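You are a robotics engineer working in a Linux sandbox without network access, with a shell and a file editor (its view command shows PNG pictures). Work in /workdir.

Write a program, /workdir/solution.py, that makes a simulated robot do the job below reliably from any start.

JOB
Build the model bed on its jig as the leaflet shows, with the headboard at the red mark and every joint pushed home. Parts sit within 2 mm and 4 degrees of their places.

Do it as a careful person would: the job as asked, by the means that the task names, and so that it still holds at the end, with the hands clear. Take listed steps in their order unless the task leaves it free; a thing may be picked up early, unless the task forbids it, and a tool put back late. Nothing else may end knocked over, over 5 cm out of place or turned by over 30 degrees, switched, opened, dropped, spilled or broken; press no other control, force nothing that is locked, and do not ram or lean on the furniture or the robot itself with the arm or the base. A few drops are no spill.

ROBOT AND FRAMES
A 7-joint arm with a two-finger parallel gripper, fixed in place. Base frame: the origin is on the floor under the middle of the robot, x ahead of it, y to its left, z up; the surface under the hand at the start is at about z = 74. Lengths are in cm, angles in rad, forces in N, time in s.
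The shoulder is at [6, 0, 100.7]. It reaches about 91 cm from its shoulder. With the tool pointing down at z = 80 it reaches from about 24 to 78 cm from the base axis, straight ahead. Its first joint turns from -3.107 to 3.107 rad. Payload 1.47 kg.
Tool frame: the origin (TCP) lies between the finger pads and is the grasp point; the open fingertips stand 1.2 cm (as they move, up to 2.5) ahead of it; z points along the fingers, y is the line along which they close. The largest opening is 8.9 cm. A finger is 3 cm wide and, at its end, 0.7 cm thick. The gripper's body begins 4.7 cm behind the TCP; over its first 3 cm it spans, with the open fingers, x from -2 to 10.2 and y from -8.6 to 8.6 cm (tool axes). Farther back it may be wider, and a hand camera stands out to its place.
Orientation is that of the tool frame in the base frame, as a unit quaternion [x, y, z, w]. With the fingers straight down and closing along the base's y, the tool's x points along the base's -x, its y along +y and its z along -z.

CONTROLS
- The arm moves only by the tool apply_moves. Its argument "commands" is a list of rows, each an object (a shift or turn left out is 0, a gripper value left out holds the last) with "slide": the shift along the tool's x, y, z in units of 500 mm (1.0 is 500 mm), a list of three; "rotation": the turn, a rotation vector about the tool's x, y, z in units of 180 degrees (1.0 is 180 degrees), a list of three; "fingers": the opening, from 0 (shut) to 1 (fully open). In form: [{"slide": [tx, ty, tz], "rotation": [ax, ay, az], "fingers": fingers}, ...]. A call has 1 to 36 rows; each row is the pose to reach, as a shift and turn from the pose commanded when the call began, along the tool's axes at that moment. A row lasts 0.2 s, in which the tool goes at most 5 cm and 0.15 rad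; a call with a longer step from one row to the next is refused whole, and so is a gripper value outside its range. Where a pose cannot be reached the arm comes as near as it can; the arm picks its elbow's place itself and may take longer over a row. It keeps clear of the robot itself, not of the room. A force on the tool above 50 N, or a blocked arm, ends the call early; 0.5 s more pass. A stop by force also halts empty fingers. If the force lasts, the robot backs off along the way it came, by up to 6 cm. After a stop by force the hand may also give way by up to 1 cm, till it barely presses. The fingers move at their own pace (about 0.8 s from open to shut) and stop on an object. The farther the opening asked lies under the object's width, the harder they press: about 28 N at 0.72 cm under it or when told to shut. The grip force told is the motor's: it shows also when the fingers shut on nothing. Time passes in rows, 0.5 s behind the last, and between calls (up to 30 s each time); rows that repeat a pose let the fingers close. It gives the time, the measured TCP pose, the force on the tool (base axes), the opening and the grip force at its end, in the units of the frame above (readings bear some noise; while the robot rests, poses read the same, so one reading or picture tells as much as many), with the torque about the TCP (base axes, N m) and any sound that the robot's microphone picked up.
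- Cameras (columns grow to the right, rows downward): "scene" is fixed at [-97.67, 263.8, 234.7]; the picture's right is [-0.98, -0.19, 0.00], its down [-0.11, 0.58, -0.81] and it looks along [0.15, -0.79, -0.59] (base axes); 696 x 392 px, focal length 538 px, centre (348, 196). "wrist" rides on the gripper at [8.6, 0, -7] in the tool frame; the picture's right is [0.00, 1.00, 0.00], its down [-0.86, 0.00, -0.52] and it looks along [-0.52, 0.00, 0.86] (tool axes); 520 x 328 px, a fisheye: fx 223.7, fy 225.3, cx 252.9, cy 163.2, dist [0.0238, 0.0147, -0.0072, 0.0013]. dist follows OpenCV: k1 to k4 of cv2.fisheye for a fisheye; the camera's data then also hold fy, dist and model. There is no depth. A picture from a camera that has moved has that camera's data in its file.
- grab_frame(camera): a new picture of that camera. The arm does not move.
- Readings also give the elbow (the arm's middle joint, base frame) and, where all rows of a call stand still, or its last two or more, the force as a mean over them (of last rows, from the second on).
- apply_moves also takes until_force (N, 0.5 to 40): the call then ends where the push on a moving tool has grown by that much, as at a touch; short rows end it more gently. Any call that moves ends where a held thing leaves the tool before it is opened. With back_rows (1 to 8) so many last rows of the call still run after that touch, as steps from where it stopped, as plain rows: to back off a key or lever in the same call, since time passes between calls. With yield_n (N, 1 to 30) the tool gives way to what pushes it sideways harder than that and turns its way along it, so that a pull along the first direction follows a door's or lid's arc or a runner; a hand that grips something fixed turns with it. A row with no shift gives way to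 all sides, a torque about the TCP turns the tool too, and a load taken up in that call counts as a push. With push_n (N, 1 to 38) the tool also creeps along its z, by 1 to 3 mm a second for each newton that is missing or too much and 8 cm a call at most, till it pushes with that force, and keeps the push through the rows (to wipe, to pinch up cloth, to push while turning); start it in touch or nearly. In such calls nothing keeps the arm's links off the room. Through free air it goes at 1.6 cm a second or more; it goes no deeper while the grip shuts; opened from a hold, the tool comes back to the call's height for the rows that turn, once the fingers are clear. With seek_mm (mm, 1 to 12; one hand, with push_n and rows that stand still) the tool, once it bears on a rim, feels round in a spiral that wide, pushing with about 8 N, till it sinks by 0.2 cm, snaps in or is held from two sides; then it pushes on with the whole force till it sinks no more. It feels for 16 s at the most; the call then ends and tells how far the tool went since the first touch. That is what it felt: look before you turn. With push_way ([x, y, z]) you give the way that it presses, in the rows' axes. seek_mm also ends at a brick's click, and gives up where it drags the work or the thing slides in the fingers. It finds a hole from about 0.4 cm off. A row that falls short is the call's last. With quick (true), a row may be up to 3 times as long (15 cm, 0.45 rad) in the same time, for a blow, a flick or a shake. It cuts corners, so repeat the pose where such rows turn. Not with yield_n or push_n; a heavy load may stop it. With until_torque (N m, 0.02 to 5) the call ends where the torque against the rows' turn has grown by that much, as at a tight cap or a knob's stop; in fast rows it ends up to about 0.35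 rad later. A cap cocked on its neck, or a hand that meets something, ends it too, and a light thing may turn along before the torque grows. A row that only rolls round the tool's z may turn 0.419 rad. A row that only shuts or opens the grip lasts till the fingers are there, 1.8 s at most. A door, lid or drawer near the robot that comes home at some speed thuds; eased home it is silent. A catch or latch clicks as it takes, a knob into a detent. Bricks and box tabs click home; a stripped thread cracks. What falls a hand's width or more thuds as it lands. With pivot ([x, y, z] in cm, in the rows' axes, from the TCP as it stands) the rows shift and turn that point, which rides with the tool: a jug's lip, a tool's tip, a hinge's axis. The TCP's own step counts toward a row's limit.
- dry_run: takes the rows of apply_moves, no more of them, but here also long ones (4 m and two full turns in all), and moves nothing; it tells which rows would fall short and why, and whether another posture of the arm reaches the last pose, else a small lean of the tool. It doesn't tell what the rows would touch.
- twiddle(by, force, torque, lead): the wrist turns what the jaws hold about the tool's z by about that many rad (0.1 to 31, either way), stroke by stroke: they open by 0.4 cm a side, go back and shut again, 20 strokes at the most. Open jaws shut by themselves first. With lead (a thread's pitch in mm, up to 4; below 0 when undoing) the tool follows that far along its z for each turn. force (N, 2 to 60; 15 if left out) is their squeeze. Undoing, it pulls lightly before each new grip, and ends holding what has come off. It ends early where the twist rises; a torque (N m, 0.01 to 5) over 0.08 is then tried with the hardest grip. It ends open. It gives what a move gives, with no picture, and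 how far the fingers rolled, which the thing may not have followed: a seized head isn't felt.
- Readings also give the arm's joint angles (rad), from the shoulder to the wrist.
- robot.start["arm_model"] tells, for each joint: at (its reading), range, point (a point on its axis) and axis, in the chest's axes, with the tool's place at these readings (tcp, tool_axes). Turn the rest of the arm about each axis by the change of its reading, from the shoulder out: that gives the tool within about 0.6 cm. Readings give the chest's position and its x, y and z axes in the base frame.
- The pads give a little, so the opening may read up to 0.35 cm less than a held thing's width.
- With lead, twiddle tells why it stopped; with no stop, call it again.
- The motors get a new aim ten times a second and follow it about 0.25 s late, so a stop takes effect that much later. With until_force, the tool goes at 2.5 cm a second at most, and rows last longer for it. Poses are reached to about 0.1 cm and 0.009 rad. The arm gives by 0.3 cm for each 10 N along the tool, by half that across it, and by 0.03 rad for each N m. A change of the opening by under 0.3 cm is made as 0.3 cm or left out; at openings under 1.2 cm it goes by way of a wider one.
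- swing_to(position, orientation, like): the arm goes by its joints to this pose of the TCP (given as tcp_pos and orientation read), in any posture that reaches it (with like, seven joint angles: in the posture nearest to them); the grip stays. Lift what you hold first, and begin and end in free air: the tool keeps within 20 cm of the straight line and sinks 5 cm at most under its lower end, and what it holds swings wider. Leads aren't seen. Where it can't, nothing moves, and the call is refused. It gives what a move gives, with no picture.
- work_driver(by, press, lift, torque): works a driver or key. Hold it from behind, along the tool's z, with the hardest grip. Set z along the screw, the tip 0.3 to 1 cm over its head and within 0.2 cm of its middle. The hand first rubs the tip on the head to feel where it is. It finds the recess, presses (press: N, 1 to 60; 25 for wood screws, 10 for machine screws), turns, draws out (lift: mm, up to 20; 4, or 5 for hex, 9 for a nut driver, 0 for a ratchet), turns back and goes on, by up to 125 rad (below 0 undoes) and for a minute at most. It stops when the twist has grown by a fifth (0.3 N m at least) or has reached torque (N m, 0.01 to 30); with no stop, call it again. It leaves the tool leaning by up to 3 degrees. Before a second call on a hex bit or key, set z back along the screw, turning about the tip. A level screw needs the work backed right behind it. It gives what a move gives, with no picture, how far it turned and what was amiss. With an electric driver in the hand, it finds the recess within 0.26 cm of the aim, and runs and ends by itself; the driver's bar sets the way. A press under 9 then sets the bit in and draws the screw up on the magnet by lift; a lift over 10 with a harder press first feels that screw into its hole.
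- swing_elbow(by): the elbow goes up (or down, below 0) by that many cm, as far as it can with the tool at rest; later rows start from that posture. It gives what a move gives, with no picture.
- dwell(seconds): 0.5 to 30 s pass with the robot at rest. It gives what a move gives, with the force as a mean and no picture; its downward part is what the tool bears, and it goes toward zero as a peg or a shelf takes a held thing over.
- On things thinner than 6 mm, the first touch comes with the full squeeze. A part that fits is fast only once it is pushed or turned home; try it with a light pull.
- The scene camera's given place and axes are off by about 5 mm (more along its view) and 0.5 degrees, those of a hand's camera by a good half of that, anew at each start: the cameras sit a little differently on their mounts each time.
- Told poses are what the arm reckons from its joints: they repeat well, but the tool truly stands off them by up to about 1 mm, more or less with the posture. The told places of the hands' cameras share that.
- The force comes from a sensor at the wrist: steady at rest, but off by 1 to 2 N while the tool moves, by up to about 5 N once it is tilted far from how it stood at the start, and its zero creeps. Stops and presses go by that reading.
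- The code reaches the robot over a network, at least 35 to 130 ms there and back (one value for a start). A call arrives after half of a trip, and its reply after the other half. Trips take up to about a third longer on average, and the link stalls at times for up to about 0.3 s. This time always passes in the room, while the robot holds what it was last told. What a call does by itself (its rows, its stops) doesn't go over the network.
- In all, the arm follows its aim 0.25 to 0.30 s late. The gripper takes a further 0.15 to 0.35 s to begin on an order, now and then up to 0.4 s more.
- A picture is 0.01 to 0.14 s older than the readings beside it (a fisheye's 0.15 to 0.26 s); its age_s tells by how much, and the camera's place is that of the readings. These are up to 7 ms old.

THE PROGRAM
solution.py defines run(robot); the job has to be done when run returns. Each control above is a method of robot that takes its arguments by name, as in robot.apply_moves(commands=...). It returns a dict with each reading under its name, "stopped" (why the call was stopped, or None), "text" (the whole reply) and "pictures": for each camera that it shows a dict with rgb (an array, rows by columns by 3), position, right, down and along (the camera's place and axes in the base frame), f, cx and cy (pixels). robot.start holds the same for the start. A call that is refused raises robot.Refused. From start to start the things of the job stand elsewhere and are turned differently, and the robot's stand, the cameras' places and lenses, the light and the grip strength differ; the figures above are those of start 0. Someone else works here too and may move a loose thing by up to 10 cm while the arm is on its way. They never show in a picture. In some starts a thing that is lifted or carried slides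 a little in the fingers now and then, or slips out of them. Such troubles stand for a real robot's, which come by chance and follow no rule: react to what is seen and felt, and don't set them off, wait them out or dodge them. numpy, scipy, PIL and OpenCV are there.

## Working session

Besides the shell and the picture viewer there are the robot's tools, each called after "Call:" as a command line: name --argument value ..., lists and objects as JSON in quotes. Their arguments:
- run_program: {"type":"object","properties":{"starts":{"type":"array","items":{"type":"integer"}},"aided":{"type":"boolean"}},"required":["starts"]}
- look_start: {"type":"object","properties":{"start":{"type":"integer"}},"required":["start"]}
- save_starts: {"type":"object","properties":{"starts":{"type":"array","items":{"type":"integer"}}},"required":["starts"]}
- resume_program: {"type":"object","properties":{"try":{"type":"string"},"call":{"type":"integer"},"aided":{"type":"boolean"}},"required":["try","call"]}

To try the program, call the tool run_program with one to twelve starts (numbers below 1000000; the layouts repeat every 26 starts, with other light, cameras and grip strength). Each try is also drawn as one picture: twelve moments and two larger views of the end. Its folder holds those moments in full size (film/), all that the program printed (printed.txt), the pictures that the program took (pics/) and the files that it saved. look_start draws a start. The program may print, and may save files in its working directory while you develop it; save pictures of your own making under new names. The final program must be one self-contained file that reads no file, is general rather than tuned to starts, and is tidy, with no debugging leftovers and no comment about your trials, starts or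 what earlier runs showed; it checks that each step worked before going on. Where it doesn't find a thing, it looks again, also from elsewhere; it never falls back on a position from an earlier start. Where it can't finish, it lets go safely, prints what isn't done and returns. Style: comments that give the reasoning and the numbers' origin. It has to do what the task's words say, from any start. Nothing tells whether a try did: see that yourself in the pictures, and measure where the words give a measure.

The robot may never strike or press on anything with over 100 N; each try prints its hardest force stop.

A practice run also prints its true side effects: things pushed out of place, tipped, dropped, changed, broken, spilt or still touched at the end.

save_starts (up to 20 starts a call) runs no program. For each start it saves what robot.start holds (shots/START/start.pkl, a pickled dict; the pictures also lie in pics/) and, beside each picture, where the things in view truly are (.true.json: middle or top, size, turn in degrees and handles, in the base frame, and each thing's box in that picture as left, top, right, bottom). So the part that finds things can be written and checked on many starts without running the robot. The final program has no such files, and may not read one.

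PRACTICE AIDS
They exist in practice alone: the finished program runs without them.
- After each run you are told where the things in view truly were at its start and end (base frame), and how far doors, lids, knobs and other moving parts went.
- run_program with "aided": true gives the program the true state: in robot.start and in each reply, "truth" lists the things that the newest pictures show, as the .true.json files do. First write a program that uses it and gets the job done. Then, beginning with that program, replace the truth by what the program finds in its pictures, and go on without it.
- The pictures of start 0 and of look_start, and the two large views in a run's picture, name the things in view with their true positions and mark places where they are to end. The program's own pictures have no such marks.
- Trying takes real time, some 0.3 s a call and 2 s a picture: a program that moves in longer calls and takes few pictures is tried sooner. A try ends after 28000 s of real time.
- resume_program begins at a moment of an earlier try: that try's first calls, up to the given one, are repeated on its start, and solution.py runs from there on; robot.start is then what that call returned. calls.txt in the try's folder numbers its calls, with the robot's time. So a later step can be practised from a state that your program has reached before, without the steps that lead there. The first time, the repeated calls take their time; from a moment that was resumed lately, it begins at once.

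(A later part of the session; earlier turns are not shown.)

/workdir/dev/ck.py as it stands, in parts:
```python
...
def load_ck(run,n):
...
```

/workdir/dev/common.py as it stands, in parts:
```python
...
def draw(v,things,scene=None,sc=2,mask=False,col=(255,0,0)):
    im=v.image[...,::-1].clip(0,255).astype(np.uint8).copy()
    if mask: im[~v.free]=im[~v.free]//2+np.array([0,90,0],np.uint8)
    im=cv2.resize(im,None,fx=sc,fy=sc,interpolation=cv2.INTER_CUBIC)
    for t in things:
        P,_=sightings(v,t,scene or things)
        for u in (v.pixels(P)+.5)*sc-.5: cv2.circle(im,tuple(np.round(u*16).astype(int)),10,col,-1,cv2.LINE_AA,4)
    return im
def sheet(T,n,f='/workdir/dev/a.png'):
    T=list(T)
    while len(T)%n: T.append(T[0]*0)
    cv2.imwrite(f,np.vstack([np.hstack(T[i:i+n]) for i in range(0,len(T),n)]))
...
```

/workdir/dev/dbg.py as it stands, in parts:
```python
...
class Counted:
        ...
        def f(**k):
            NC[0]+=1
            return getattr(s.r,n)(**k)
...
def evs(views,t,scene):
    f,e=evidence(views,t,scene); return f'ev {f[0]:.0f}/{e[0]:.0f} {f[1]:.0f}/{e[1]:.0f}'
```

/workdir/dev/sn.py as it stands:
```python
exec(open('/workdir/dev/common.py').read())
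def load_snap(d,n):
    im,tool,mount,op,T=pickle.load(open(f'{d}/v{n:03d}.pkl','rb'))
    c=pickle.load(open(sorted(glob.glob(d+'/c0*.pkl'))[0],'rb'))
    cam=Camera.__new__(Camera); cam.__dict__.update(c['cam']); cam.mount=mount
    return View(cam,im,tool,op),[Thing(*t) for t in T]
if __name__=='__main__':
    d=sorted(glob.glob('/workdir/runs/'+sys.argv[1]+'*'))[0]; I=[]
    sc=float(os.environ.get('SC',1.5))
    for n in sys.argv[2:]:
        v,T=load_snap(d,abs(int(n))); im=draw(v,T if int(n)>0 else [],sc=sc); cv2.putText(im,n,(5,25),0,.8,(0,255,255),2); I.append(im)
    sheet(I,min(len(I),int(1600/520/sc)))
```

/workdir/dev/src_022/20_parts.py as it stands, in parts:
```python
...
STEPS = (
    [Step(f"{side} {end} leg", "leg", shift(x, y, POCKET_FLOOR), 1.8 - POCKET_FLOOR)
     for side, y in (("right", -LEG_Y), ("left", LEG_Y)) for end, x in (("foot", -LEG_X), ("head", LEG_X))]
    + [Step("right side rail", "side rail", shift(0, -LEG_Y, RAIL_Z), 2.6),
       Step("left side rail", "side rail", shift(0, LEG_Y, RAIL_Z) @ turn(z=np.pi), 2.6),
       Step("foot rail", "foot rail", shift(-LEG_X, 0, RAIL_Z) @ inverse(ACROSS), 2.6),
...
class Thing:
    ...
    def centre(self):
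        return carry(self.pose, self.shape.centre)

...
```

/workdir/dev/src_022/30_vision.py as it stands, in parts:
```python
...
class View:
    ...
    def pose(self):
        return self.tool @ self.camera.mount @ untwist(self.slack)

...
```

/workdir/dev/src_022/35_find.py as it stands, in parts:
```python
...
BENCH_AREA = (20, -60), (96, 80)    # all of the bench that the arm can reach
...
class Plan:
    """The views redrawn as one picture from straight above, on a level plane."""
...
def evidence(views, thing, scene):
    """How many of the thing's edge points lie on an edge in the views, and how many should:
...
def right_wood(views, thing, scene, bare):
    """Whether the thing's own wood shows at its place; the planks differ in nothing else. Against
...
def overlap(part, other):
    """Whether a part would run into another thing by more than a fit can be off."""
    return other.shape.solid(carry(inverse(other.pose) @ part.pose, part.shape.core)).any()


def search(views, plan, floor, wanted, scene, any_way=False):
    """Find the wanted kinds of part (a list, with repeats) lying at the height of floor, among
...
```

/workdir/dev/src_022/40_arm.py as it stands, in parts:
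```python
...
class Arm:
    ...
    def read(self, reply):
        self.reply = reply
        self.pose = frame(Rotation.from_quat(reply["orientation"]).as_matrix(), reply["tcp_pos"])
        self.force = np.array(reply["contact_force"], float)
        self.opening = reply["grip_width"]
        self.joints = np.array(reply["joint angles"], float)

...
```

```bash
cd /workdir; grep -n "head rail" runs/022_start1/log.txt | head -3; awk '/^head rail/{f=1} f' runs/022_start1/log.txt | grep -v "checkpoint\|\[v" | cut -c1-230 | head -120
```

```text
129:head rail 252.9
131:  see head rail True ev 136/152 35/42
133: pick head rail cost 1.8 tilt 0.16 roll -0.00 moved [ 0.061  0.031 -0.003] None w 1.19 27.8 [-0.056  0.018 -0.019]
head rail 252.9
  see head rail True ev 136/152 35/42
 pick head rail cost 1.8 tilt 0.16 roll -0.00 moved [ 0.061  0.031 -0.003] None w 1.19 27.8 [-0.056  0.018 -0.019]
  free [-0.004 -0.052 -0.001] gain 8.4 True
  hand [-0.01   0.057 -0.039 -0.001  0.     0.   ] work [0.101 0.004 0.072] ev 49/54 24/38
  DROP head rail stopped in row 5: the held thing left the tool; the commanded pose is now the measured one 0.0 [67.63 36.14 83.21] 268.0
 TROUBLE a part slipped out of the fingers
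head rail 269.6
  FOUND flat head rail 73.87609100341797 False [69.868 38.253 74.492] [ 0. -1.  0.]
 find again [69.323 35.51  81.286] []
head rail 287.1
  see head rail True ev 74/83 21/26
  side head rail -5.3
 pick head rail cost 7.6 tilt 0.90 roll 0.00 moved [0.049 0.012 0.   ] None w 2.61 27.9 [ 0.027 -0.009  0.05 ]
  free [-0.064  0.027  0.015] gain 0.2 True
  hand [ 0.019  0.043  0.001 -0.     0.001 -0.   ] work [-0.025 -0.     0.004] ev 33/43 22/25
  free [-0.014 -0.027  0.007] gain 0.9 True
  hand [ 0.003 -0.008 -0.003 -0.001  0.001  0.   ] work [ 0.058 -0.131  0.156] ev 40/42 22/25
  lower stopped in row 4:  [-0.094 -0.026 -0.001  0.002 -0.002 -0.001] [-0.5  0.1  1.4]
  SWING [ 42.79  40.01 100.05] [40.619 37.605 99.685] [ 0.883  0.88   0.316  0.705 -0.59   2.161 -0.592]
  see head rail True ev 16/31 18/32
 TROUBLE a part is not where it was
head rail 335.4
  FORGET post [42.599 52.73  74.801] ev 251/697 62/170
  FOUND flat post 73.87609100341797 False [55.379 -1.729 75.076] [0. 1. 0.]
   edge [41.475 52.019 74.583] head rail [43.578 58.165 73.824] 0.30 ev 238/747 85/339 True [] -5.05
   edge [42.696 47.326 75.144] head rail [44.451 49.841 74.515] 0.53 ev 526/960 147/314 True [] -0.01
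   edge [42.025 50.92  75.812] head rail [42.598 50.189 74.72 ] 0.34 ev 384/1009 44/261 True [] -1.20
   edge [43.644 52.806 75.285] head rail [44.45  49.841 74.515] 0.53 ev 524/960 147/314 True [] -0.01
   edge [41.821 53.956 74.549] head rail [41.676 60.032 70.742] 0.26 ev 158/583 65/282 True [] -12.11
   edge [42.642 49.78  75.921] head rail [43.165 58.174 74.885] 0.35 ev 268/702 90/322 True [] -4.16
   edge [42.976 50.575 74.601] head rail [44.094 57.258 73.567] 0.29 ev 257/803 54/265 True [] -5.87
   edge [43.161 52.524 74.384] head rail [44.251 49.874 74.547] 0.37 ev 359/979 104/288 True [] -0.37
   edge [43.002 50.456 76.488] head rail [44.323 49.845 75.872] 0.31 ev 336/945 60/312 True [] 0.81
   edge [41.824 53.347 76.178] head rail [41.736 58.309 72.895] 0.27 ev 194/693 82/323 True [] -9.65
   edge [41.965 53.796 74.894] head rail [42.679 58.274 72.833] 0.28 ev 203/798 69/178 True [] -8.75
   edge [40.826 48.275 74.532] head rail [41.575 57.901 71.991] 0.29 ev 222/704 74/322 True [] -11.39
 find again [42.823 37.605 84.976] ['head rail']
  SWING [33.84 12.75 92.67] [47.841 22.515 92.66 ] [ 1.086 -0.92  -0.6    2.848 -0.747  0.955  0.826]
  FORGET post [55.379 -1.729 75.076] ev 118/512 9/89
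  FOUND flat post 75.67609100341797 False [68.711 22.14  76.676] [ 1. -0. -0.]
   edge [43.194 49.937 75.285] head rail [44.482 49.849 74.582] 0.59 ev 786/1280 220/416 True [] 0.08
   edge [43.153 52.636 75.871] head rail [43.174 58.186 75.001] 0.39 ev 446/1067 124/382 True [] -3.88
   edge [43.182 51.748 74.762] head rail [42.826 49.746 73.372] 0.34 ev 478/1234 69/390 True [] -1.98
   edge [43.263 50.83  75.106] head rail [44.48  49.84  74.584] 0.59 ev 786/1280 220/416 True [] 0.07
   edge [43.285 52.386 76.099] head rail [42.211 53.282 75.381] 0.33 ev 467/1193 50/396 False [] 0.25
   edge [42.022 51.018 75.951] head rail [43.43  58.2   74.696] 0.36 ev 354/938 93/294 True [] -4.51
   edge [43.391 51.79  76.415] head rail [44.425 49.842 75.729] 0.37 ev 520/1219 94/438 True [] 0.45
   edge [43.21  52.846 74.392] head rail [44.71  53.121 74.296] 0.35 ev 464/1155 71/366 True [] -0.82
   edge [43.032 52.214 74.351] head rail [44.468 49.851 74.579] 0.66 ev 850/1253 235/402 True [] 0.09
   edge [41.791 51.616 75.473] head rail [42.643 58.389 72.986] 0.29 ev 307/1091 81/267 True [] -8.04
  FOUND in space head rail [44.468 49.851 74.579] [ 0.    -1.    -0.009]
 find again [42.823 37.605 84.976] []
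head rail 402.4
  see head rail True ev 137/156 47/58
 pick head rail cost 9.6 tilt 0.01 roll -0.01 moved [ 0.095  0.062 -0.002] stopped in row 3: the force on the tool changed by as much a w 4.16 0.3 [0.035 0.039 1.868]
 TROUBLE the grip missed
head rail 442.1
 find again [44.475 49.751 74.517] []
head rail 456.9
  see head rail True ev 137/155 42/49
  side head rail -5.9
 pick head rail cost 9.5 tilt 0.01 roll -0.01 moved [-0.033  0.037 -0.   ] stopped in row 3: the force on the tool changed by as much a w 4.19 0.1 [0.014 0.04  1.858]
 TROUBLE the grip missed
head rail 473.0
 find again [44.482 49.782 74.481] []
head rail 488.1
  see head rail True ev 131/147 36/45
  side head rail -5.6
 pick head rail cost 9.6 tilt 0.01 roll -0.01 moved [ 0.018 -0.002 -0.002] stopped in row 3: the force on the tool changed by as much a w 4.22 0.0 [0.022 0.076 1.855]
 TROUBLE the grip missed
head rail 502.3
 find again [44.476 49.765 74.484] []
head rail 517.2
  see head rail True ev 138/154 49/58
 pick head rail cost 9.6 tilt 0.01 roll -0.01 moved [ 0.016  0.045 -0.001] stopped in row 3: the force on the tool changed by as much a w 4.19 0.2 [0.105 0.039 1.94 ]
 TROUBLE the grip missed
head rail 531.0
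 find again [44.467 49.751 74.44 ] []
head rail 546.1
  see head rail True ev 128/141 28/40
 pick head rail cost 9.6 tilt 0.01 roll -0.01 moved [-0.01  -0.022 -0.002] stopped in row 3: the force on the tool changed by as much a w 4.22 0.2 [0.067 0.042 1.863]
 TROUBLE the grip missed
head rail 560.0
 find again [44.476 49.76  74.462] []
head rail 575.0
  see head rail True ev 116/126 30/33
 pick head rail cost 9.8 tilt 0.01 roll -0.01 moved [-0.009  0.019  0.   ] stopped in row 2: the force on the tool changed by as much a w 4.22 0.4 [-0.032  0.086  1.892]
 TROUBLE the grip missed
head rail 588.6
  SWING [43.73 45.36 85.45] [37.671 38.196 88.66 ] [ 0.194  0.719  0.88   1.634 -0.606  1.091 -0.148]
 find again [44.46  49.772 74.443] []
head rail 607.9
  see head rail True ev 146/159 47/59
 pick head rail cost 9.8 tilt 0.01 roll -0.01 moved [ 0.072  0.005 -0.001] stopped in row 3: the force on the tool changed by as much a w 3.56 0.2 [0.015 0.059 2.06 ]
 TROUBLE the grip missed
head rail 623.0
 find again [44.452 49.699 74.44 ] []
head rail 637.9
  see head rail True ev 114/122 26/28
 pick head rail cost 9.9 tilt 0.01 roll -0.01 moved [0.082 0.033 0.001] None w 2.61 27.9 [-0.044 -0.007  0.072]
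  free [-0.062  0.008  0.004] gain 1.2 True
  hand [-0.07   0.002 -0.028 -0.    -0.001  0.006] work [ 0.056 -0.079  0.085] ev 79/83 17/19
  DROP head rail stopped in row 4: the held thing left the tool; the commanded pose is now the measured one 0.0 [43.   38.43 80.14] 655.2
 TROUBLE a part slipped out of the fingers
head rail 656.6
  FOUND flat head rail 73.87609100341797 False [44.518 49.489 74.48 ] [-0. -1.  0.]
 find again [43.951 44.279 77.956] []
head rail 671.7
  see head rail True ev 146/165 48/58
 pick head rail cost 9.5 tilt 0.00 roll 0.00 moved [ 0.079  0.002 -0.004] stopped in row 3: the force on the tool changed by as much a w 4.19 0.2 [0.084 0.035 1.896]
 TROUBLE the grip missed
head rail 695.7
 find again [44.475 49.416 74.479] []
head rail 710.5
  see head rail True ev 143/165 41/48
  side head rail -5.0
 pick head rail cost 9.5 tilt 0.01 roll 0.00 moved [-0.015  0.021 -0.001] stopped in row 3: the force on the tool changed by as much a w 4.19 0.4 [ 0.056 -0.005  1.935]
 TROUBLE the grip missed
```

```bash
cd /workdir && awk '/^head rail 287/{f=1} f' runs/022_start1/log.txt | grep "\[v\|lower\|SWING\|TROUBLE" | head -14; ls runs/022_start1 | grep -v "pkl" ; sed -n '1,3p' runs/022_start1/calls.txt | cut -c1-200; awk '$1+0>=150 && $1+0<=175' runs/022_start1/calls.txt | cut -c1-200
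```

```text
   [v41 call 170]
   [v42 call 174]
   [v43 call 176]
  lower stopped in row 4:  [-0.094 -0.026 -0.001  0.002 -0.002 -0.001] [-0.5  0.1  1.4]
  SWING [ 42.79  40.01 100.05] [40.619 37.605 99.685] [ 0.883  0.88   0.316  0.705 -0.59   2.161 -0.592]
   [v44 call 184]
 TROUBLE a part is not where it was
   [v45 call 186]
   [v46 call 188]
   [v47 call 190]
   [v48 call 192]
   [v49 call 194]
   [v50 call 196]
  SWING [33.84 12.75 92.67] [47.841 22.515 92.66 ] [ 1.086 -0.92  -0.6    2.848 -0.747  0.955  0.826]
calls.txt
film
film.png
log.txt
pics
printed.txt
room.npz
solution.py
1 0.8 s apply_moves
2 5.2 s swing_to
3 7.0 s apply_moves
150 259.3 s apply_moves
151 260.9 s apply_moves
152 261.0 s grab_frame
153 262.3 s apply_moves
154 264.8 s apply_moves
155 266.2 s apply_moves
156 266.3 s grab_frame
157 268.0 s apply_moves
158 269.6 s apply_moves
159 276.9 s apply_moves
160 277.0 s grab_frame
161 279.4 s apply_moves
162 279.5 s grab_frame
163 282.0 s apply_moves
164 282.1 s grab_frame
165 284.6 s apply_moves
166 284.6 s grab_frame
167 287.1 s apply_moves
168 287.2 s grab_frame
169 308.5 s apply_moves
170 308.6 s grab_frame
171 309.9 s apply_moves
172 311.7 s apply_moves
173 312.9 s apply_moves
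174 313.0 s grab_frame
175 319.4 s apply_moves
```

```bash
cd /workdir && awk '$1+0>=175 && $1+0<=186' runs/022_start1/calls.txt | cut -c1-200; python3 dev/sn.py 022_start1 42 43 44 -45 -46 -47
```

```text
175 319.4 s apply_moves
176 319.5 s grab_frame
177 321.6 s apply_moves
178 322.9 s apply_moves
179 324.2 s apply_moves
180 327.0 s apply_moves
181 329.4 s apply_moves
182 332.8 s swing_to
183 335.4 s apply_moves
184 335.5 s grab_frame
185 339.7 s apply_moves
186 339.8 s grab_frame
```

View /workdir/dev/a.png

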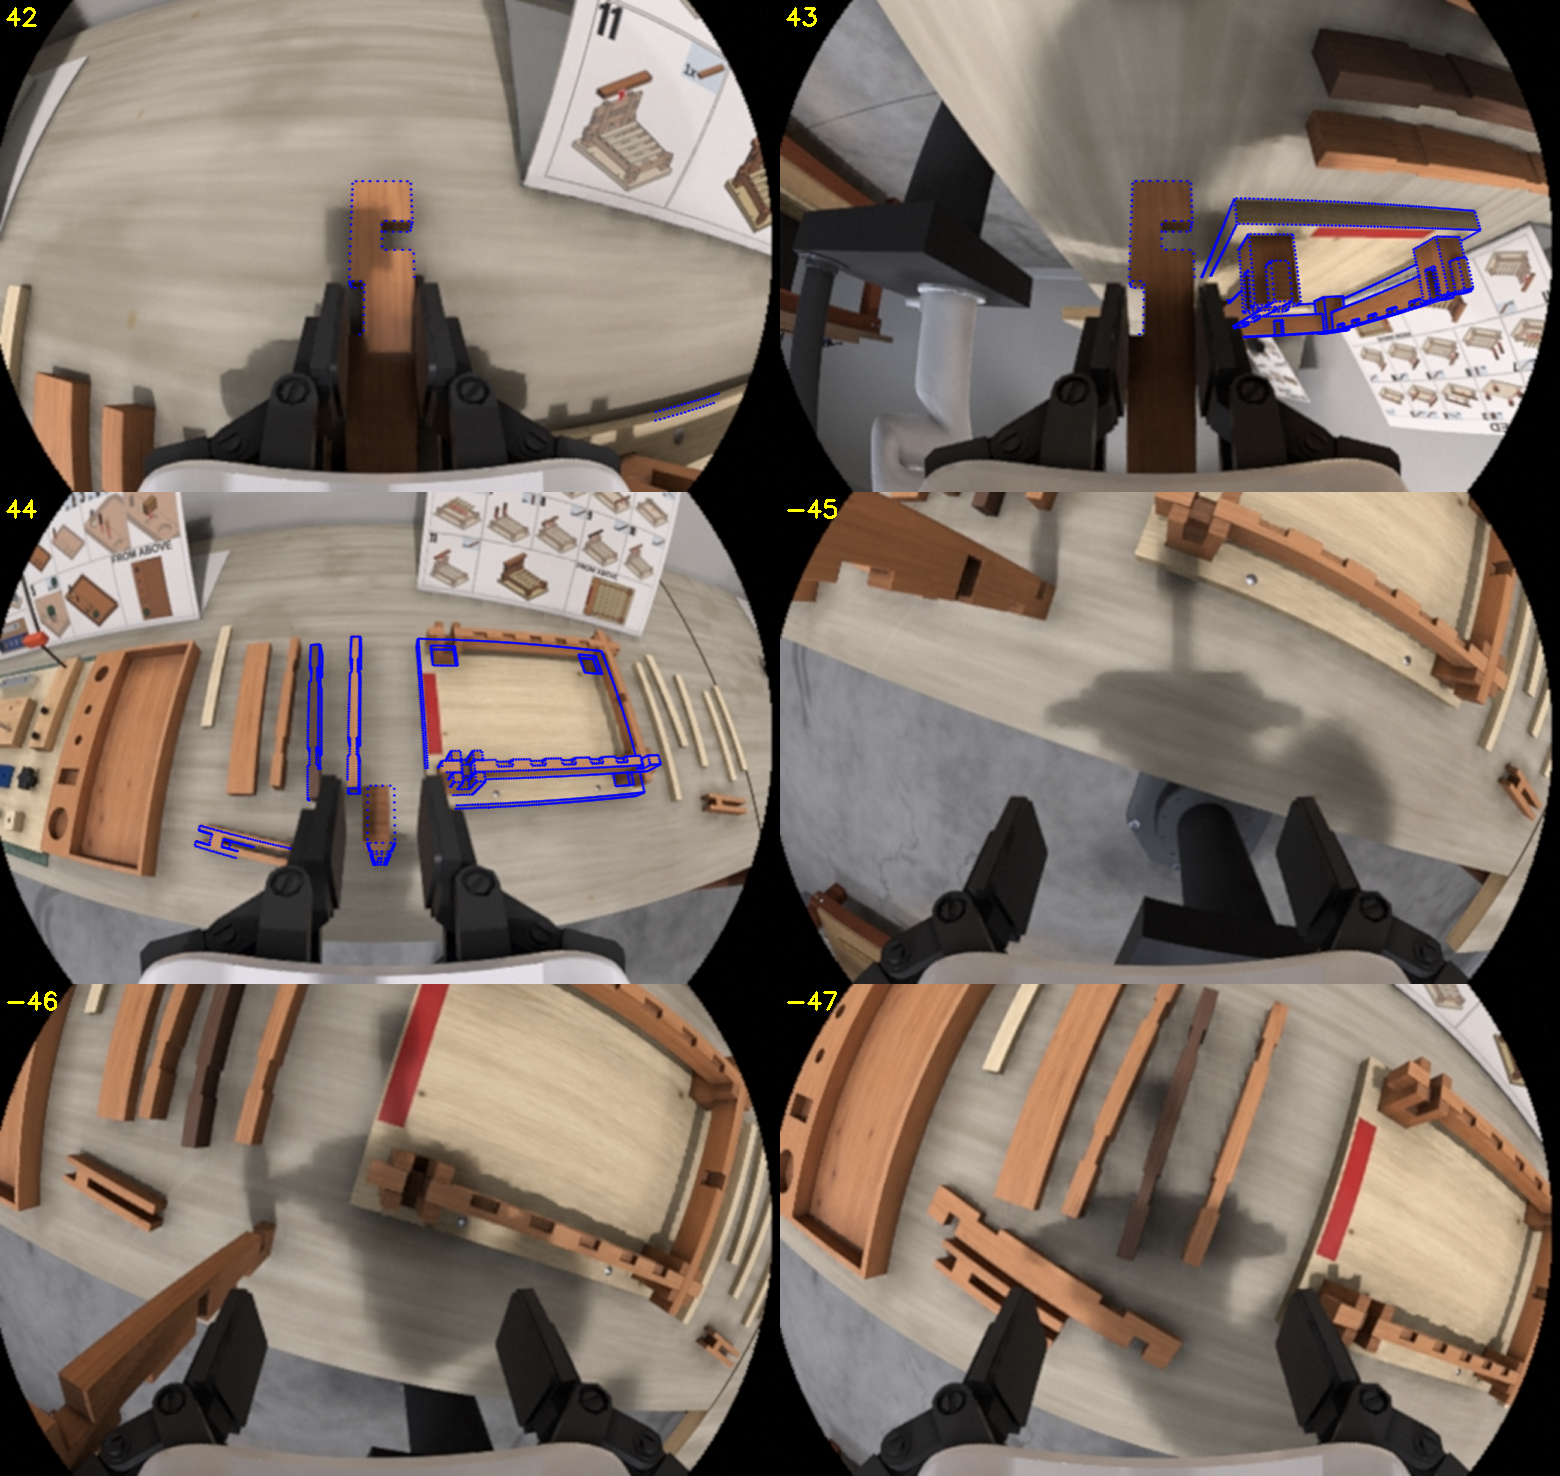

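```bash
cd /workdir && grep -n "DROP\|FOUND\|FORGET\|TROUBLE\|UNSEATED\| pick\|find again\|SLID\|  side\| drag" runs/022_start18/log.txt | cut -c1-200 | grep -v "pick slat\|cannot be gripped" | head -70
```

```text
8: pick leg cost 0.1 tilt 0.00 roll 0.00 moved [-0.068  0.103  0.007] None w 3.19 28.0 [-0.08  -0.032  0.077]
24: pick leg cost 0.1 tilt 0.00 roll -0.00 moved [-0.032  0.045 -0.007] None w 3.19 28.1 [-0.031  0.006  0.038]
40: pick leg cost 0.1 tilt 0.00 roll -0.00 moved [ 0.01   0.037 -0.003] None w 3.19 28.0 [-0.039  0.013  0.09 ]
44:  DROP leg stopped in row 6: the held thing left the tool; the commanded pose is now the measured one 0.0 [42.18 -9.48 83.21] 129.9
45: TROUBLE a part slipped out of the fingers
53:  FOUND flat leg 73.85298156738281 False [ 38.37  -13.686  76.653] [0. 0. 1.]
54: find again [42.184 -9.527 81.078] []
59: pick leg cost 0.1 tilt 0.00 roll -0.00 moved [-0.034 -0.015 -0.001] None w 3.19 27.9 [ 0.022 -0.028 -0.018]
79: pick leg cost 0.1 tilt 0.00 roll -0.00 moved [-0.076 -0.013 -0.004] None w 3.19 27.9 [0.087 0.038 0.026]
99: pick side rail cost 0.3 tilt 0.00 roll -0.00 moved [ 0.073 -0.036 -0.003] None w 1.2 27.9 [-0.005 -0.001  0.003]
115: pick side rail cost 0.3 tilt 0.00 roll -0.00 moved [-0.039 -0.003  0.004] None w 1.2 28.0 [ 0.005 -0.048 -0.059]
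131:  side foot rail -5.8
132: pick foot rail cost 0.1 tilt 0.00 roll 0.00 moved [-0.069  0.006 -0.002] None w 1.2 28.2 [ 0.014 -0.04   0.045]
136:  DROP foot rail stopped in row 4: the held thing left the tool; the commanded pose is now the measured one 0.0 [59.66  1.97 85.52] 278.0
137: TROUBLE a part slipped out of the fingers
145:  FOUND flat foot rail 73.85298156738281 False [60.786 -3.701 74.456] [-0.  1. -0.]
148: find again [59.643  1.908 83.683] []
151: drag foot rail [-0.096  1.497  0.   ] stopped in row 6: th [ 0.056  0.062 -0.144]
157:  FOUND flat foot rail 73.85298156738281 False [60.48  -1.706 74.455] [-0.  1.  0.]
160: find again [60.786 -3.701 74.456] []
163: pick foot rail cost 9.5 tilt 0.00 roll -0.00 moved [-0.036 -0.042 -0.004] stopped in row 5: the force on the tool changed by as much a w 4.17 0.0 [-0.004 -0.067  0.783]
164: TROUBLE the grip missed
172:  FORGET foot rail [60.445 -1.714 74.413] ev 135/759 14/231
173:  FOUND flat foot rail 73.85298156738281 False [55.569 -2.965 74.457] [-0.  1.  0.]
176: find again [60.445 -1.714 74.413] []
181: pick foot rail cost 9.8 tilt 0.15 roll -0.00 moved [-0.055 -0.021  0.   ] None w 2.6 27.4 [-0.023  0.03   0.013]
191: pick foot rail cost 7.2 tilt 0.60 roll -0.00 moved [0.112 0.    0.004] None w 2.6 28.4 [ 0.029 -0.019  0.027]
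201:  side foot rail 2.6
202: TROUBLE a part lies the other way round
207:  side foot rail 4.0
208: TROUBLE a part lies the other way round
213:  side foot rail -4.0
214: pick foot rail cost 3.6 tilt 0.82 roll -0.00 moved [-0.008  0.038 -0.   ] None w 1.2 27.3 [ 0.003 -0.059 -0.027]
224: pick foot rail cost 0.1 tilt 0.00 roll 0.00 moved [-0.083 -0.013  0.002] None w 1.2 28.2 [ 0.    -0.039  0.021]
240: pick head rail cost 0.2 tilt 0.00 roll -0.00 moved [ 0.079  0.033 -0.003] None w 1.2 27.7 [-0.03  -0.009 -0.049]
259: pick beam cost 0.6 tilt 0.01 roll 0.00 moved [0.012 0.044 0.001] None w 1.2 27.6 [-0.055 -0.037  0.136]
376: pick post cost 3.6 tilt 0.75 roll -0.00 moved [ 0.013  0.008 -0.001] None w 2.41 27.6 [ 0.006 -0.099  0.005]
381:  SLID
384: TROUBLE the part has slid in the fingers
395: pick post cost 0.2 tilt 0.00 roll -0.00 moved [ 0.282 -0.069 -0.009] None w 1.99 27.7 [ 0.042 -0.064  0.009]
399:  DROP post stopped in row 7: the held thing left the tool; the commanded pose is now the measured one 0.0 [60.63  3.   93.5 ] 794.9
400: TROUBLE a part slipped out of the fingers
408:  FOUND flat post 73.85298156738281 False [59.131 42.    75.053] [-0.  1.  0.]
414: find again [60.575  2.951 88.613] []
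420: pick post cost 3.7 tilt 0.60 roll -0.00 moved [ 0.042 -0.048 -0.   ] None w 2.41 28.0 [-0.023 -0.028 -0.006]
430: pick post cost 0.1 tilt 0.00 roll -0.00 moved [ 0.169 -0.073  0.015] None w 2.41 28.1 [ 0.009  0.032 -0.03 ]
444: drag post [-11.968   0.87    0.   ] None [ 0.028  0.037 -0.741]
450:  FOUND flat post 73.85298156738281 False [59.429 -4.431 79.453] [0. 0. 1.]
454: find again [59.131 42.    75.053] []
457: pick post cost 0.2 tilt 0.00 roll -0.00 moved [ 0.345 -0.14   0.02 ] None w 1.99 27.3 [ 0.013 -0.015 -0.066]
473: pick cherry plank cost 0.4 tilt 0.15 roll 0.00 moved [ 0.133 -0.048 -0.001] None w 1.2 27.9 [-0.017 -0.003 -0.034]
489: pick dark plank cost 0.2 tilt 0.00 roll 0.00 moved [-0.063 -0.007 -0.001] None w 1.2 27.9 [-0.004  0.029  0.017]
505: pick cherry plank cost 1.3 tilt 0.30 roll -0.00 moved [ 0.103 -0.045  0.   ] None w 1.2 27.9 [0.014 0.049 0.001]
509:  DROP cherry plank stopped in row 5: the held thing left the tool; the commanded pose is now the measured one 0.0 [62.14 43.31 80.09] 993.3
510: TROUBLE a part slipped out of the fingers
518:  FOUND flat cherry plank 73.85298156738281 False [65.355 47.196 75.054] [0. 0. 1.]
521:  UNSEATED slat 5
523: find again [64.112 43.312 78.067] []
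```

```bash
cd /workdir && awk '/^plank 3/{f=1} f' runs/022_start18/log.txt | cut -c1-200 | head -60; grep -n "DROP\|FOUND\|FORGET\|TROUBLE\|UNSEATED\|measure side" runs/022_start17/log.txt | cut -c1-200
```

```text
plank 3 981.7
   <checkpoint step call 495>
  see cherry plank True ev 125/158 21/22
   [v136 call 497]
 pick cherry plank cost 1.3 tilt 0.30 roll -0.00 moved [ 0.103 -0.045  0.   ] None w 1.2 27.9 [0.014 0.049 0.001]
  free [-0.008  0.216 -0.003] gain 5.1 True
   [v137 call 501]
  hand [ 0.01   0.     0.005  0.003 -0.001 -0.002] work [-0.003 -0.117  0.04 ] ev 60/71 4/5
  DROP cherry plank stopped in row 5: the held thing left the tool; the commanded pose is now the measured one 0.0 [62.14 43.31 80.09] 993.3
 TROUBLE a part slipped out of the fingers
plank 3 994.8
   <checkpoint step call 503>
   [v138 call 505]
   [v139 call 507]
   [v140 call 509]
   [v141 call 511]
   [v142 call 513]
  FOUND flat cherry plank 73.85298156738281 False [65.355 47.196 75.054] [0. 0. 1.]
  measure dark plank 5 [-0.003  0.008  0.004] 0.004 ev 365/428 71/101
  measure slat 3 [ 0.699 -0.025 -0.118] 0.019 ev 166/187 15/19
  UNSEATED slat 5
  measure slat 3 [-0.048  0.03   0.035] 0.005 ev 162/176 18/23
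 find again [64.112 43.312 78.067] []
slat 5 1009.0
   <checkpoint step call 513>
 TROUBLE the slat cannot be gripped
slat 5 1009.0
   <checkpoint step call 513>
 TROUBLE the slat cannot be gripped
slat 5 1009.0
   <checkpoint step call 513>
 TROUBLE the slat cannot be gripped
slat 5 1009.0
   <checkpoint step call 513>
 TROUBLE the slat cannot be gripped
slat 5 1009.0
   <checkpoint step call 513>
 TROUBLE the slat cannot be gripped
slat 5 1009.0
   <checkpoint step call 513>
 TROUBLE the slat cannot be gripped
slat 5 1009.0
   <checkpoint step call 513>
 TROUBLE the slat cannot be gripped
slat 5 1009.0
   <checkpoint step call 513>
 TROUBLE the slat cannot be gripped
slat 5 1009.0
   <checkpoint step call 513>
 TROUBLE the slat cannot be gripped
slat 5 1009.0
   <checkpoint step call 513>
 TROUBLE the slat cannot be gripped
slat 5 1009.0
   <checkpoint step call 513>
 TROUBLE the slat cannot be gripped
slat 5 1009.0
   <checkpoint step call 513>
 TROUBLE the slat cannot be gripped
67:  DROP leg stopped in row 7: the held thing left the tool; the commanded pose is now the measured one 0.0 [45.12  4.34 86.99] 162.2
68: TROUBLE a part slipped out of the fingers
76:  FOUND flat leg 73.84510803222656 False [44.966 -0.084 76.65 ] [-0. -0.  1.]
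118:  measure side rail 1 [ 0.01  -0.253  0.019] 0.011 ev 166/191 40/45
124:  measure side rail 5 [ 0.004 -0.298  0.011] 0.010 ev 1156/1427 243/308
125:  UNSEATED right side rail
128: TROUBLE the part does not sit right
144:  measure side rail 1 [ 0.004  0.009 -0.009] 0.009 ev 170/191 38/45
164:  measure side rail 1 [-0.019  0.257 -0.078] 0.007 ev 167/190 37/45
170:  measure side rail 5 [-0.014  0.306  0.028] 0.011 ev 1139/1425 255/343
171:  UNSEATED left side rail
172:  measure side rail 4 [ 0.006  0.027 -0.018] 0.007 ev 496/590 152/223
175: TROUBLE the part does not sit right
191:  measure side rail 1 [-0.007 -0.009 -0.029] 0.010 ev 167/190 40/45
```

```bash
cd /workdir && cat dev/t_fa.py; sed -n 399,456p runs/022_start18/log.txt | cut -c1-170
```

```text
# replay every recorded 'find again' (first ring of views): spatial against flat search
exec(open('/workdir/dev/ck.py').read())
exec(open('/workdir/dev/sn.py').read().split("if __name__")[0].split('\n',1)[1])
import re
log=(lambda *a:None) if not os.environ.get('V') else print
for d in sorted(glob.glob('/workdir/runs/'+sys.argv[1])):
    L=open(d+'/log.txt').read().split('\n'); run=os.path.basename(d); done=0
    b=load_ck(run,int(sorted(glob.glob(d+'/c0*.pkl'))[0][-8:-4]))
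    for i,l in enumerate(L):
        if not l.startswith(' find again') or done>=int(sys.argv[2]): continue
        N=[int(m.group(1)) for m in (re.match(r'   \[v(\d+)',x) for x in L[:i]) if m][-5:]
        S=[load_snap(d,n) for n in N]; views=[s[0] for s in S]; scene=S[0][1]
        miss=list((collections.Counter(s.kind for s in STEPS)-collections.Counter(t.kind for t in scene)).elements())
        if not miss or len(miss)>2: continue
        done+=1
        plan=Plan(views,*BENCH_AREA,b.room.bench+.7); t0=time.time()
        F=search_space(views,miss,scene,b.room,plan.bare); t1=time.time()-t0
        G=search(views,plan,b.room.bench,miss,scene,any_way=True)
        o=[]
        for f in F:
            m,e=(c.sum() for c in evidence(views,f,scene+[f]))
            g=[g for g in G if g.kind==f.kind]
            o.append(f'{f.kind} {f.centre} {m/e:.2f} '+(str(min((twist(inverse(g[0].pose@s)@f.pose) for s in f.shape.symmetries),key=lambda x:np.abs(x).max())) if g else 'flat: none'))
        print(run,N[0],miss,o or [g.centre for g in G],f'{t1:.0f}s',flush=True)
  DROP post stopped in row 7: the held thing left the tool; the commanded pose is now the measured one 0.0 [60.63  3.   93.5 ] 794.9
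 TROUBLE a part slipped out of the fingers
right post 796.3
   <checkpoint step call 403>
   [v107 call 405]
   [v108 call 407]
   [v109 call 409]
   [v110 call 411]
   [v111 call 413]
  FOUND flat post 73.85298156738281 False [59.131 42.    75.053] [-0.  1.  0.]
  measure slat 3 [-0.1    0.079 -0.066] 0.010 ev 329/375 24/32
  measure slat 3 [-0.034  0.043 -0.082] 0.009 ev 318/376 20/24
  measure slat 4 [-0.037  0.007 -0.012] 0.018 ev 351/415 31/46
  measure slat 5 [-0.008  0.003 -0.004] 0.003 ev 543/644 38/49
  measure slat 5 [ 0.004 -0.005 -0.008] 0.026 ev 518/621 35/45
 find again [60.575  2.951 88.613] []
right post 810.8
   <checkpoint step call 413>
  SWING [48.28  3.07 88.72] [ 46.13  -17.025  83.914] [ 0.915 -0.3   -0.874  2.595 -0.51   0.483  0.417]
  see post True ev 172/230 22/27
   [v112 call 417]
 pick post cost 3.7 tilt 0.60 roll -0.00 moved [ 0.042 -0.048 -0.   ] None w 2.41 28.0 [-0.023 -0.028 -0.006]
  free [ 0.085 -0.139  0.003] gain 11.3 True
   [v113 call 421]
  hand [-0.074  0.081 -0.021 -0.005 -0.    -0.001] work [0.007 0.048 0.114] ev 75/114 14/23
  free [ 0.092 -0.125  0.004] gain 7.7 True
   [v114 call 423]
  hand [-0.006  0.001 -0.007 -0.001 -0.001 -0.001] work [ 0.048 -0.128  0.081] ev 70/114 16/23
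  lower stopped in row 5:  [-0.062  0.014 -0.117  0.005  0.002 -0.   ] [0.7 0.9 1.4]
  see post True ev 159/188 23/27
   [v115 call 429]
 pick post cost 0.1 tilt 0.00 roll -0.00 moved [ 0.169 -0.073  0.015] None w 2.41 28.1 [ 0.009  0.032 -0.03 ]
  free [-0.024  0.014  0.002] gain 2.0 True
   [v116 call 433]
  hand [-0.039  0.016 -0.009  0.002 -0.    -0.001] work [0.01  0.017 0.1  ] ev 151/191 20/22
  free [-0.039  0.04   0.005] gain 0.3 True
   [v117 call 435]
  hand [-0.003 -0.    -0.001  0.001  0.001 -0.001] work [-0.052  0.044 -0.042] ev 137/191 17/22
  align 1 [-0.046  0.004 -0.018 -0.003  0.004 -0.002]
   <checkpoint hover call 436>
  lower stopped in row 14: [-0.016 -0.036  0.042 -0.003  0.004 -0.002] [0.  0.1 1.2]
   [v118 call 440]
  measure post 1 [-0.054  0.015 -0.069] 0.002 ev 128/177 16/18
left post 871.0
   <checkpoint step call 440>
 drag post [-11.968   0.87    0.   ] None [ 0.028  0.037 -0.741]
   [v119 call 446]
   [v120 call 448]
   [v121 call 450]
   [v122 call 452]
   [v123 call 454]
  FOUND flat post 73.85298156738281 False [59.429 -4.431 79.453] [0. 0. 1.]
  measure post 5 [-0.01   0.003 -0.04 ] 0.008 ev 450/582 93/116
  measure slat 3 [0.003 0.055 0.074] 0.009 ev 352/387 16/23
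  measure slat 3 [-0.063  0.061  0.066] 0.017 ev 338/368 17/20
 find again [59.131 42.    75.053] []
  see post True ev 68/71 28/35
   [v124 call 456]
```

```bash
cd /workdir && cat > dev/t_fb.py <<'E'
# replay one find-again: t_fb.py run firstsnap count  -> all good candidates of the flat search
exec(open('/workdir/dev/ck.py').read())
exec(open('/workdir/dev/sn.py').read().split("if __name__")[0].split('\n',1)[1])
run=sys.argv[1]; d='/workdir/runs/'+run; b=load_ck(run,int(sorted(glob.glob(d+'/c0*.pkl'))[0][-8:-4]))
S=[load_snap(d,int(sys.argv[2])+k) for k in range(int(sys.argv[3]))]; views=[s[0] for s in S]; scene=S[0][1]
if len(sys.argv)>4: scene=[t for t in scene if not(t.kind==sys.argv[4] and t.centre[1]>40)]
miss=list((collections.Counter(s.kind for s in STEPS)-collections.Counter(t.kind for t in scene)).elements()); print(miss)
_b=borne_out
def borne_out(v,t,s):
    r=_b(v,t,s); f,e=evidence(v,t,s)
    if f.sum()>0.4*e.sum(): print('  cand',t.kind,t.centre,t.pose[2,:3].round(0),f'{f.sum()/e.sum():.2f}',evs(v,t,s),r,right_wood(v,t,s,plan.bare),[o.kind for o in scene if overlap(t,o)])
    return r
plan=Plan(views,*BENCH_AREA,b.room.bench+.7)
G=search(views,plan,b.room.bench,miss,scene,any_way=True); print([(g.kind,g.centre) for g in G])
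sheet([draw(v,G,scene+G,sc=1.5) for v in views[:4]],2)
E
python3 dev/t_fb.py 022_start18 107 5; cp dev/a.png dev/b.png;  python3 dev/t_fb.py 022_start1 45 5 post
```

```text
['post']
  cand post [51.169 42.495 75.053] [ 0.  1. -0.] 0.48 ev 84/153 8/39 False True []
  cand post [61.491 42.328 75.053] [-0.  1.  0.] 0.41 ev 61/153 16/34 False True []
  cand post [59.088 46.286 74.853] [-1. -0. -0.] 0.45 ev 61/132 9/23 False True []
  cand post [59.123 46.235 74.853] [ 1. -0.  0.] 0.44 ev 61/137 8/19 False True []
  cand post [59.377 46.213 75.053] [-0.  1.  0.] 0.63 ev 61/90 3/13 False True []
  cand post [59.391 46.213 75.053] [ 0.  1. -0.] 0.64 ev 61/88 3/13 False True []
  cand post [55.227 42.295 74.853] [-1.  0. -0.] 0.42 ev 83/184 12/40 False True []
  cand post [59.122 42.09  74.853] [-1. -0.  0.] 0.44 ev 78/185 16/31 False True ['cherry plank']
  cand post [59.138 42.127 74.853] [ 1. -0.  0.] 0.40 ev 78/190 12/33 False True ['cherry plank']
  cand post [55.575 42.473 75.053] [ 0.  1. -0.] 0.42 ev 68/155 12/33 False True []
  cand post [58.948 42.292 75.053] [ 0.  1. -0.] 0.42 ev 67/154 11/31 False True ['cherry plank']
  cand post [57.27  42.613 75.053] [0. 1. 0.] 0.44 ev 73/165 13/29 False True []
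  cand post [55.699 42.308 75.053] [-0.  1. -0.] 0.48 ev 69/142 14/32 False True []
  cand post [59.131 42.    75.053] [-0.  1.  0.] 0.59 ev 89/145 10/23 True True []
[('post', array([59.131, 42.   , 75.053]))]
['head rail', 'post']
  cand head rail [60.007  1.839 75.176] [-0.  0.  1.] 0.68 ev 1/2 9/14 False False []
  cand head rail [60.001  1.861 75.176] [-0.  0.  1.] 0.67 ev 1/2 9/14 False False []
  cand head rail [61.749 -0.435 74.476] [-0.  1.  0.] 0.44 ev 16/34 3/10 False True ['beam']
  cand head rail [60.17   1.444 74.476] [-0. -1. -0.] 0.45 ev 2/4 5/11 False False []
  cand head rail [60.006  1.853 75.176] [-0. -0. -1.] 0.67 ev 1/2 9/14 False False []
  cand head rail [60.017  1.83  75.176] [-0. -0. -1.] 0.72 ev 2/2 10/14 False False []
  cand head rail [60.006  1.839 75.176] [ 0.  0. -1.] 0.66 ev 1/2 9/14 False False []
  cand head rail [60.004  1.859 75.176] [ 0.  0. -1.] 0.66 ev 1/2 9/14 False False []
  cand head rail [60.005  1.856 75.176] [ 0. -0.  1.] 0.69 ev 1/2 9/14 False False []
  cand head rail [60.     1.865 75.176] [ 0. -0.  1.] 0.69 ev 1/2 9/14 False False []
  cand head rail [60.17   1.445 74.476] [ 0.  1. -0.] 0.44 ev 1/2 5/10 False True []
  cand head rail [60.172  1.391 74.476] [ 0. -1.  0.] 0.49 ev 2/4 5/10 False False []
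  cand head rail [61.769 -0.414 74.476] [ 0. -1.  0.] 0.44 ev 17/34 4/11 False True ['beam']
  cand head rail [71.016 15.018 75.176] [-0.  0.  1.] 1.00 ev 0/0 1/1 False False []
  cand head rail [71.016 15.018 75.176] [-0. -0. -1.] 1.00 ev 0/0 1/1 False False []
  cand head rail [71.016 15.018 75.176] [ 0.  0. -1.] 1.00 ev 0/0 1/1 False False []
  cand head rail [71.016 15.018 75.176] [ 0. -0.  1.] 1.00 ev 0/0 1/1 False False []
  cand post [54.587  1.693 75.076] [-0.  1. -0.] 0.57 ev 2/4 10/17 False False []
  cand post [54.581  1.618 75.076] [0. 1. 0.] 0.56 ev 2/5 10/16 False False []
  cand head rail [61.774 -0.364 75.176] [-0.  0. -1.] 0.40 ev 42/90 8/34 False False []
  cand head rail [61.768 -0.366 75.176] [-0. -0. -1.] 0.40 ev 42/90 8/35 False False []
  cand post [54.629  1.783 74.876] [-1. -0. -0.] 0.68 ev 17/21 11/19 True False ['jig']
  cand post [70.817 15.778 74.876] [-1. -0. -0.] 0.48 ev 1/3 0/0 False False ['jig']
  cand post [54.595  1.907 74.876] [ 1. -0. -0.] 0.73 ev 18/21 11/18 True True ['jig']
  cand post [55.23  -1.758 75.076] [ 0.  1. -0.] 0.63 ev 64/85 9/32 False False []
  cand post [55.303 -1.754 75.076] [-0.  1.  0.] 0.62 ev 61/82 11/35 False True []
  cand post [72.135 15.814 75.076] [0. 1. 0.] 0.42 ev 13/23 0/7 False False []
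[]
```

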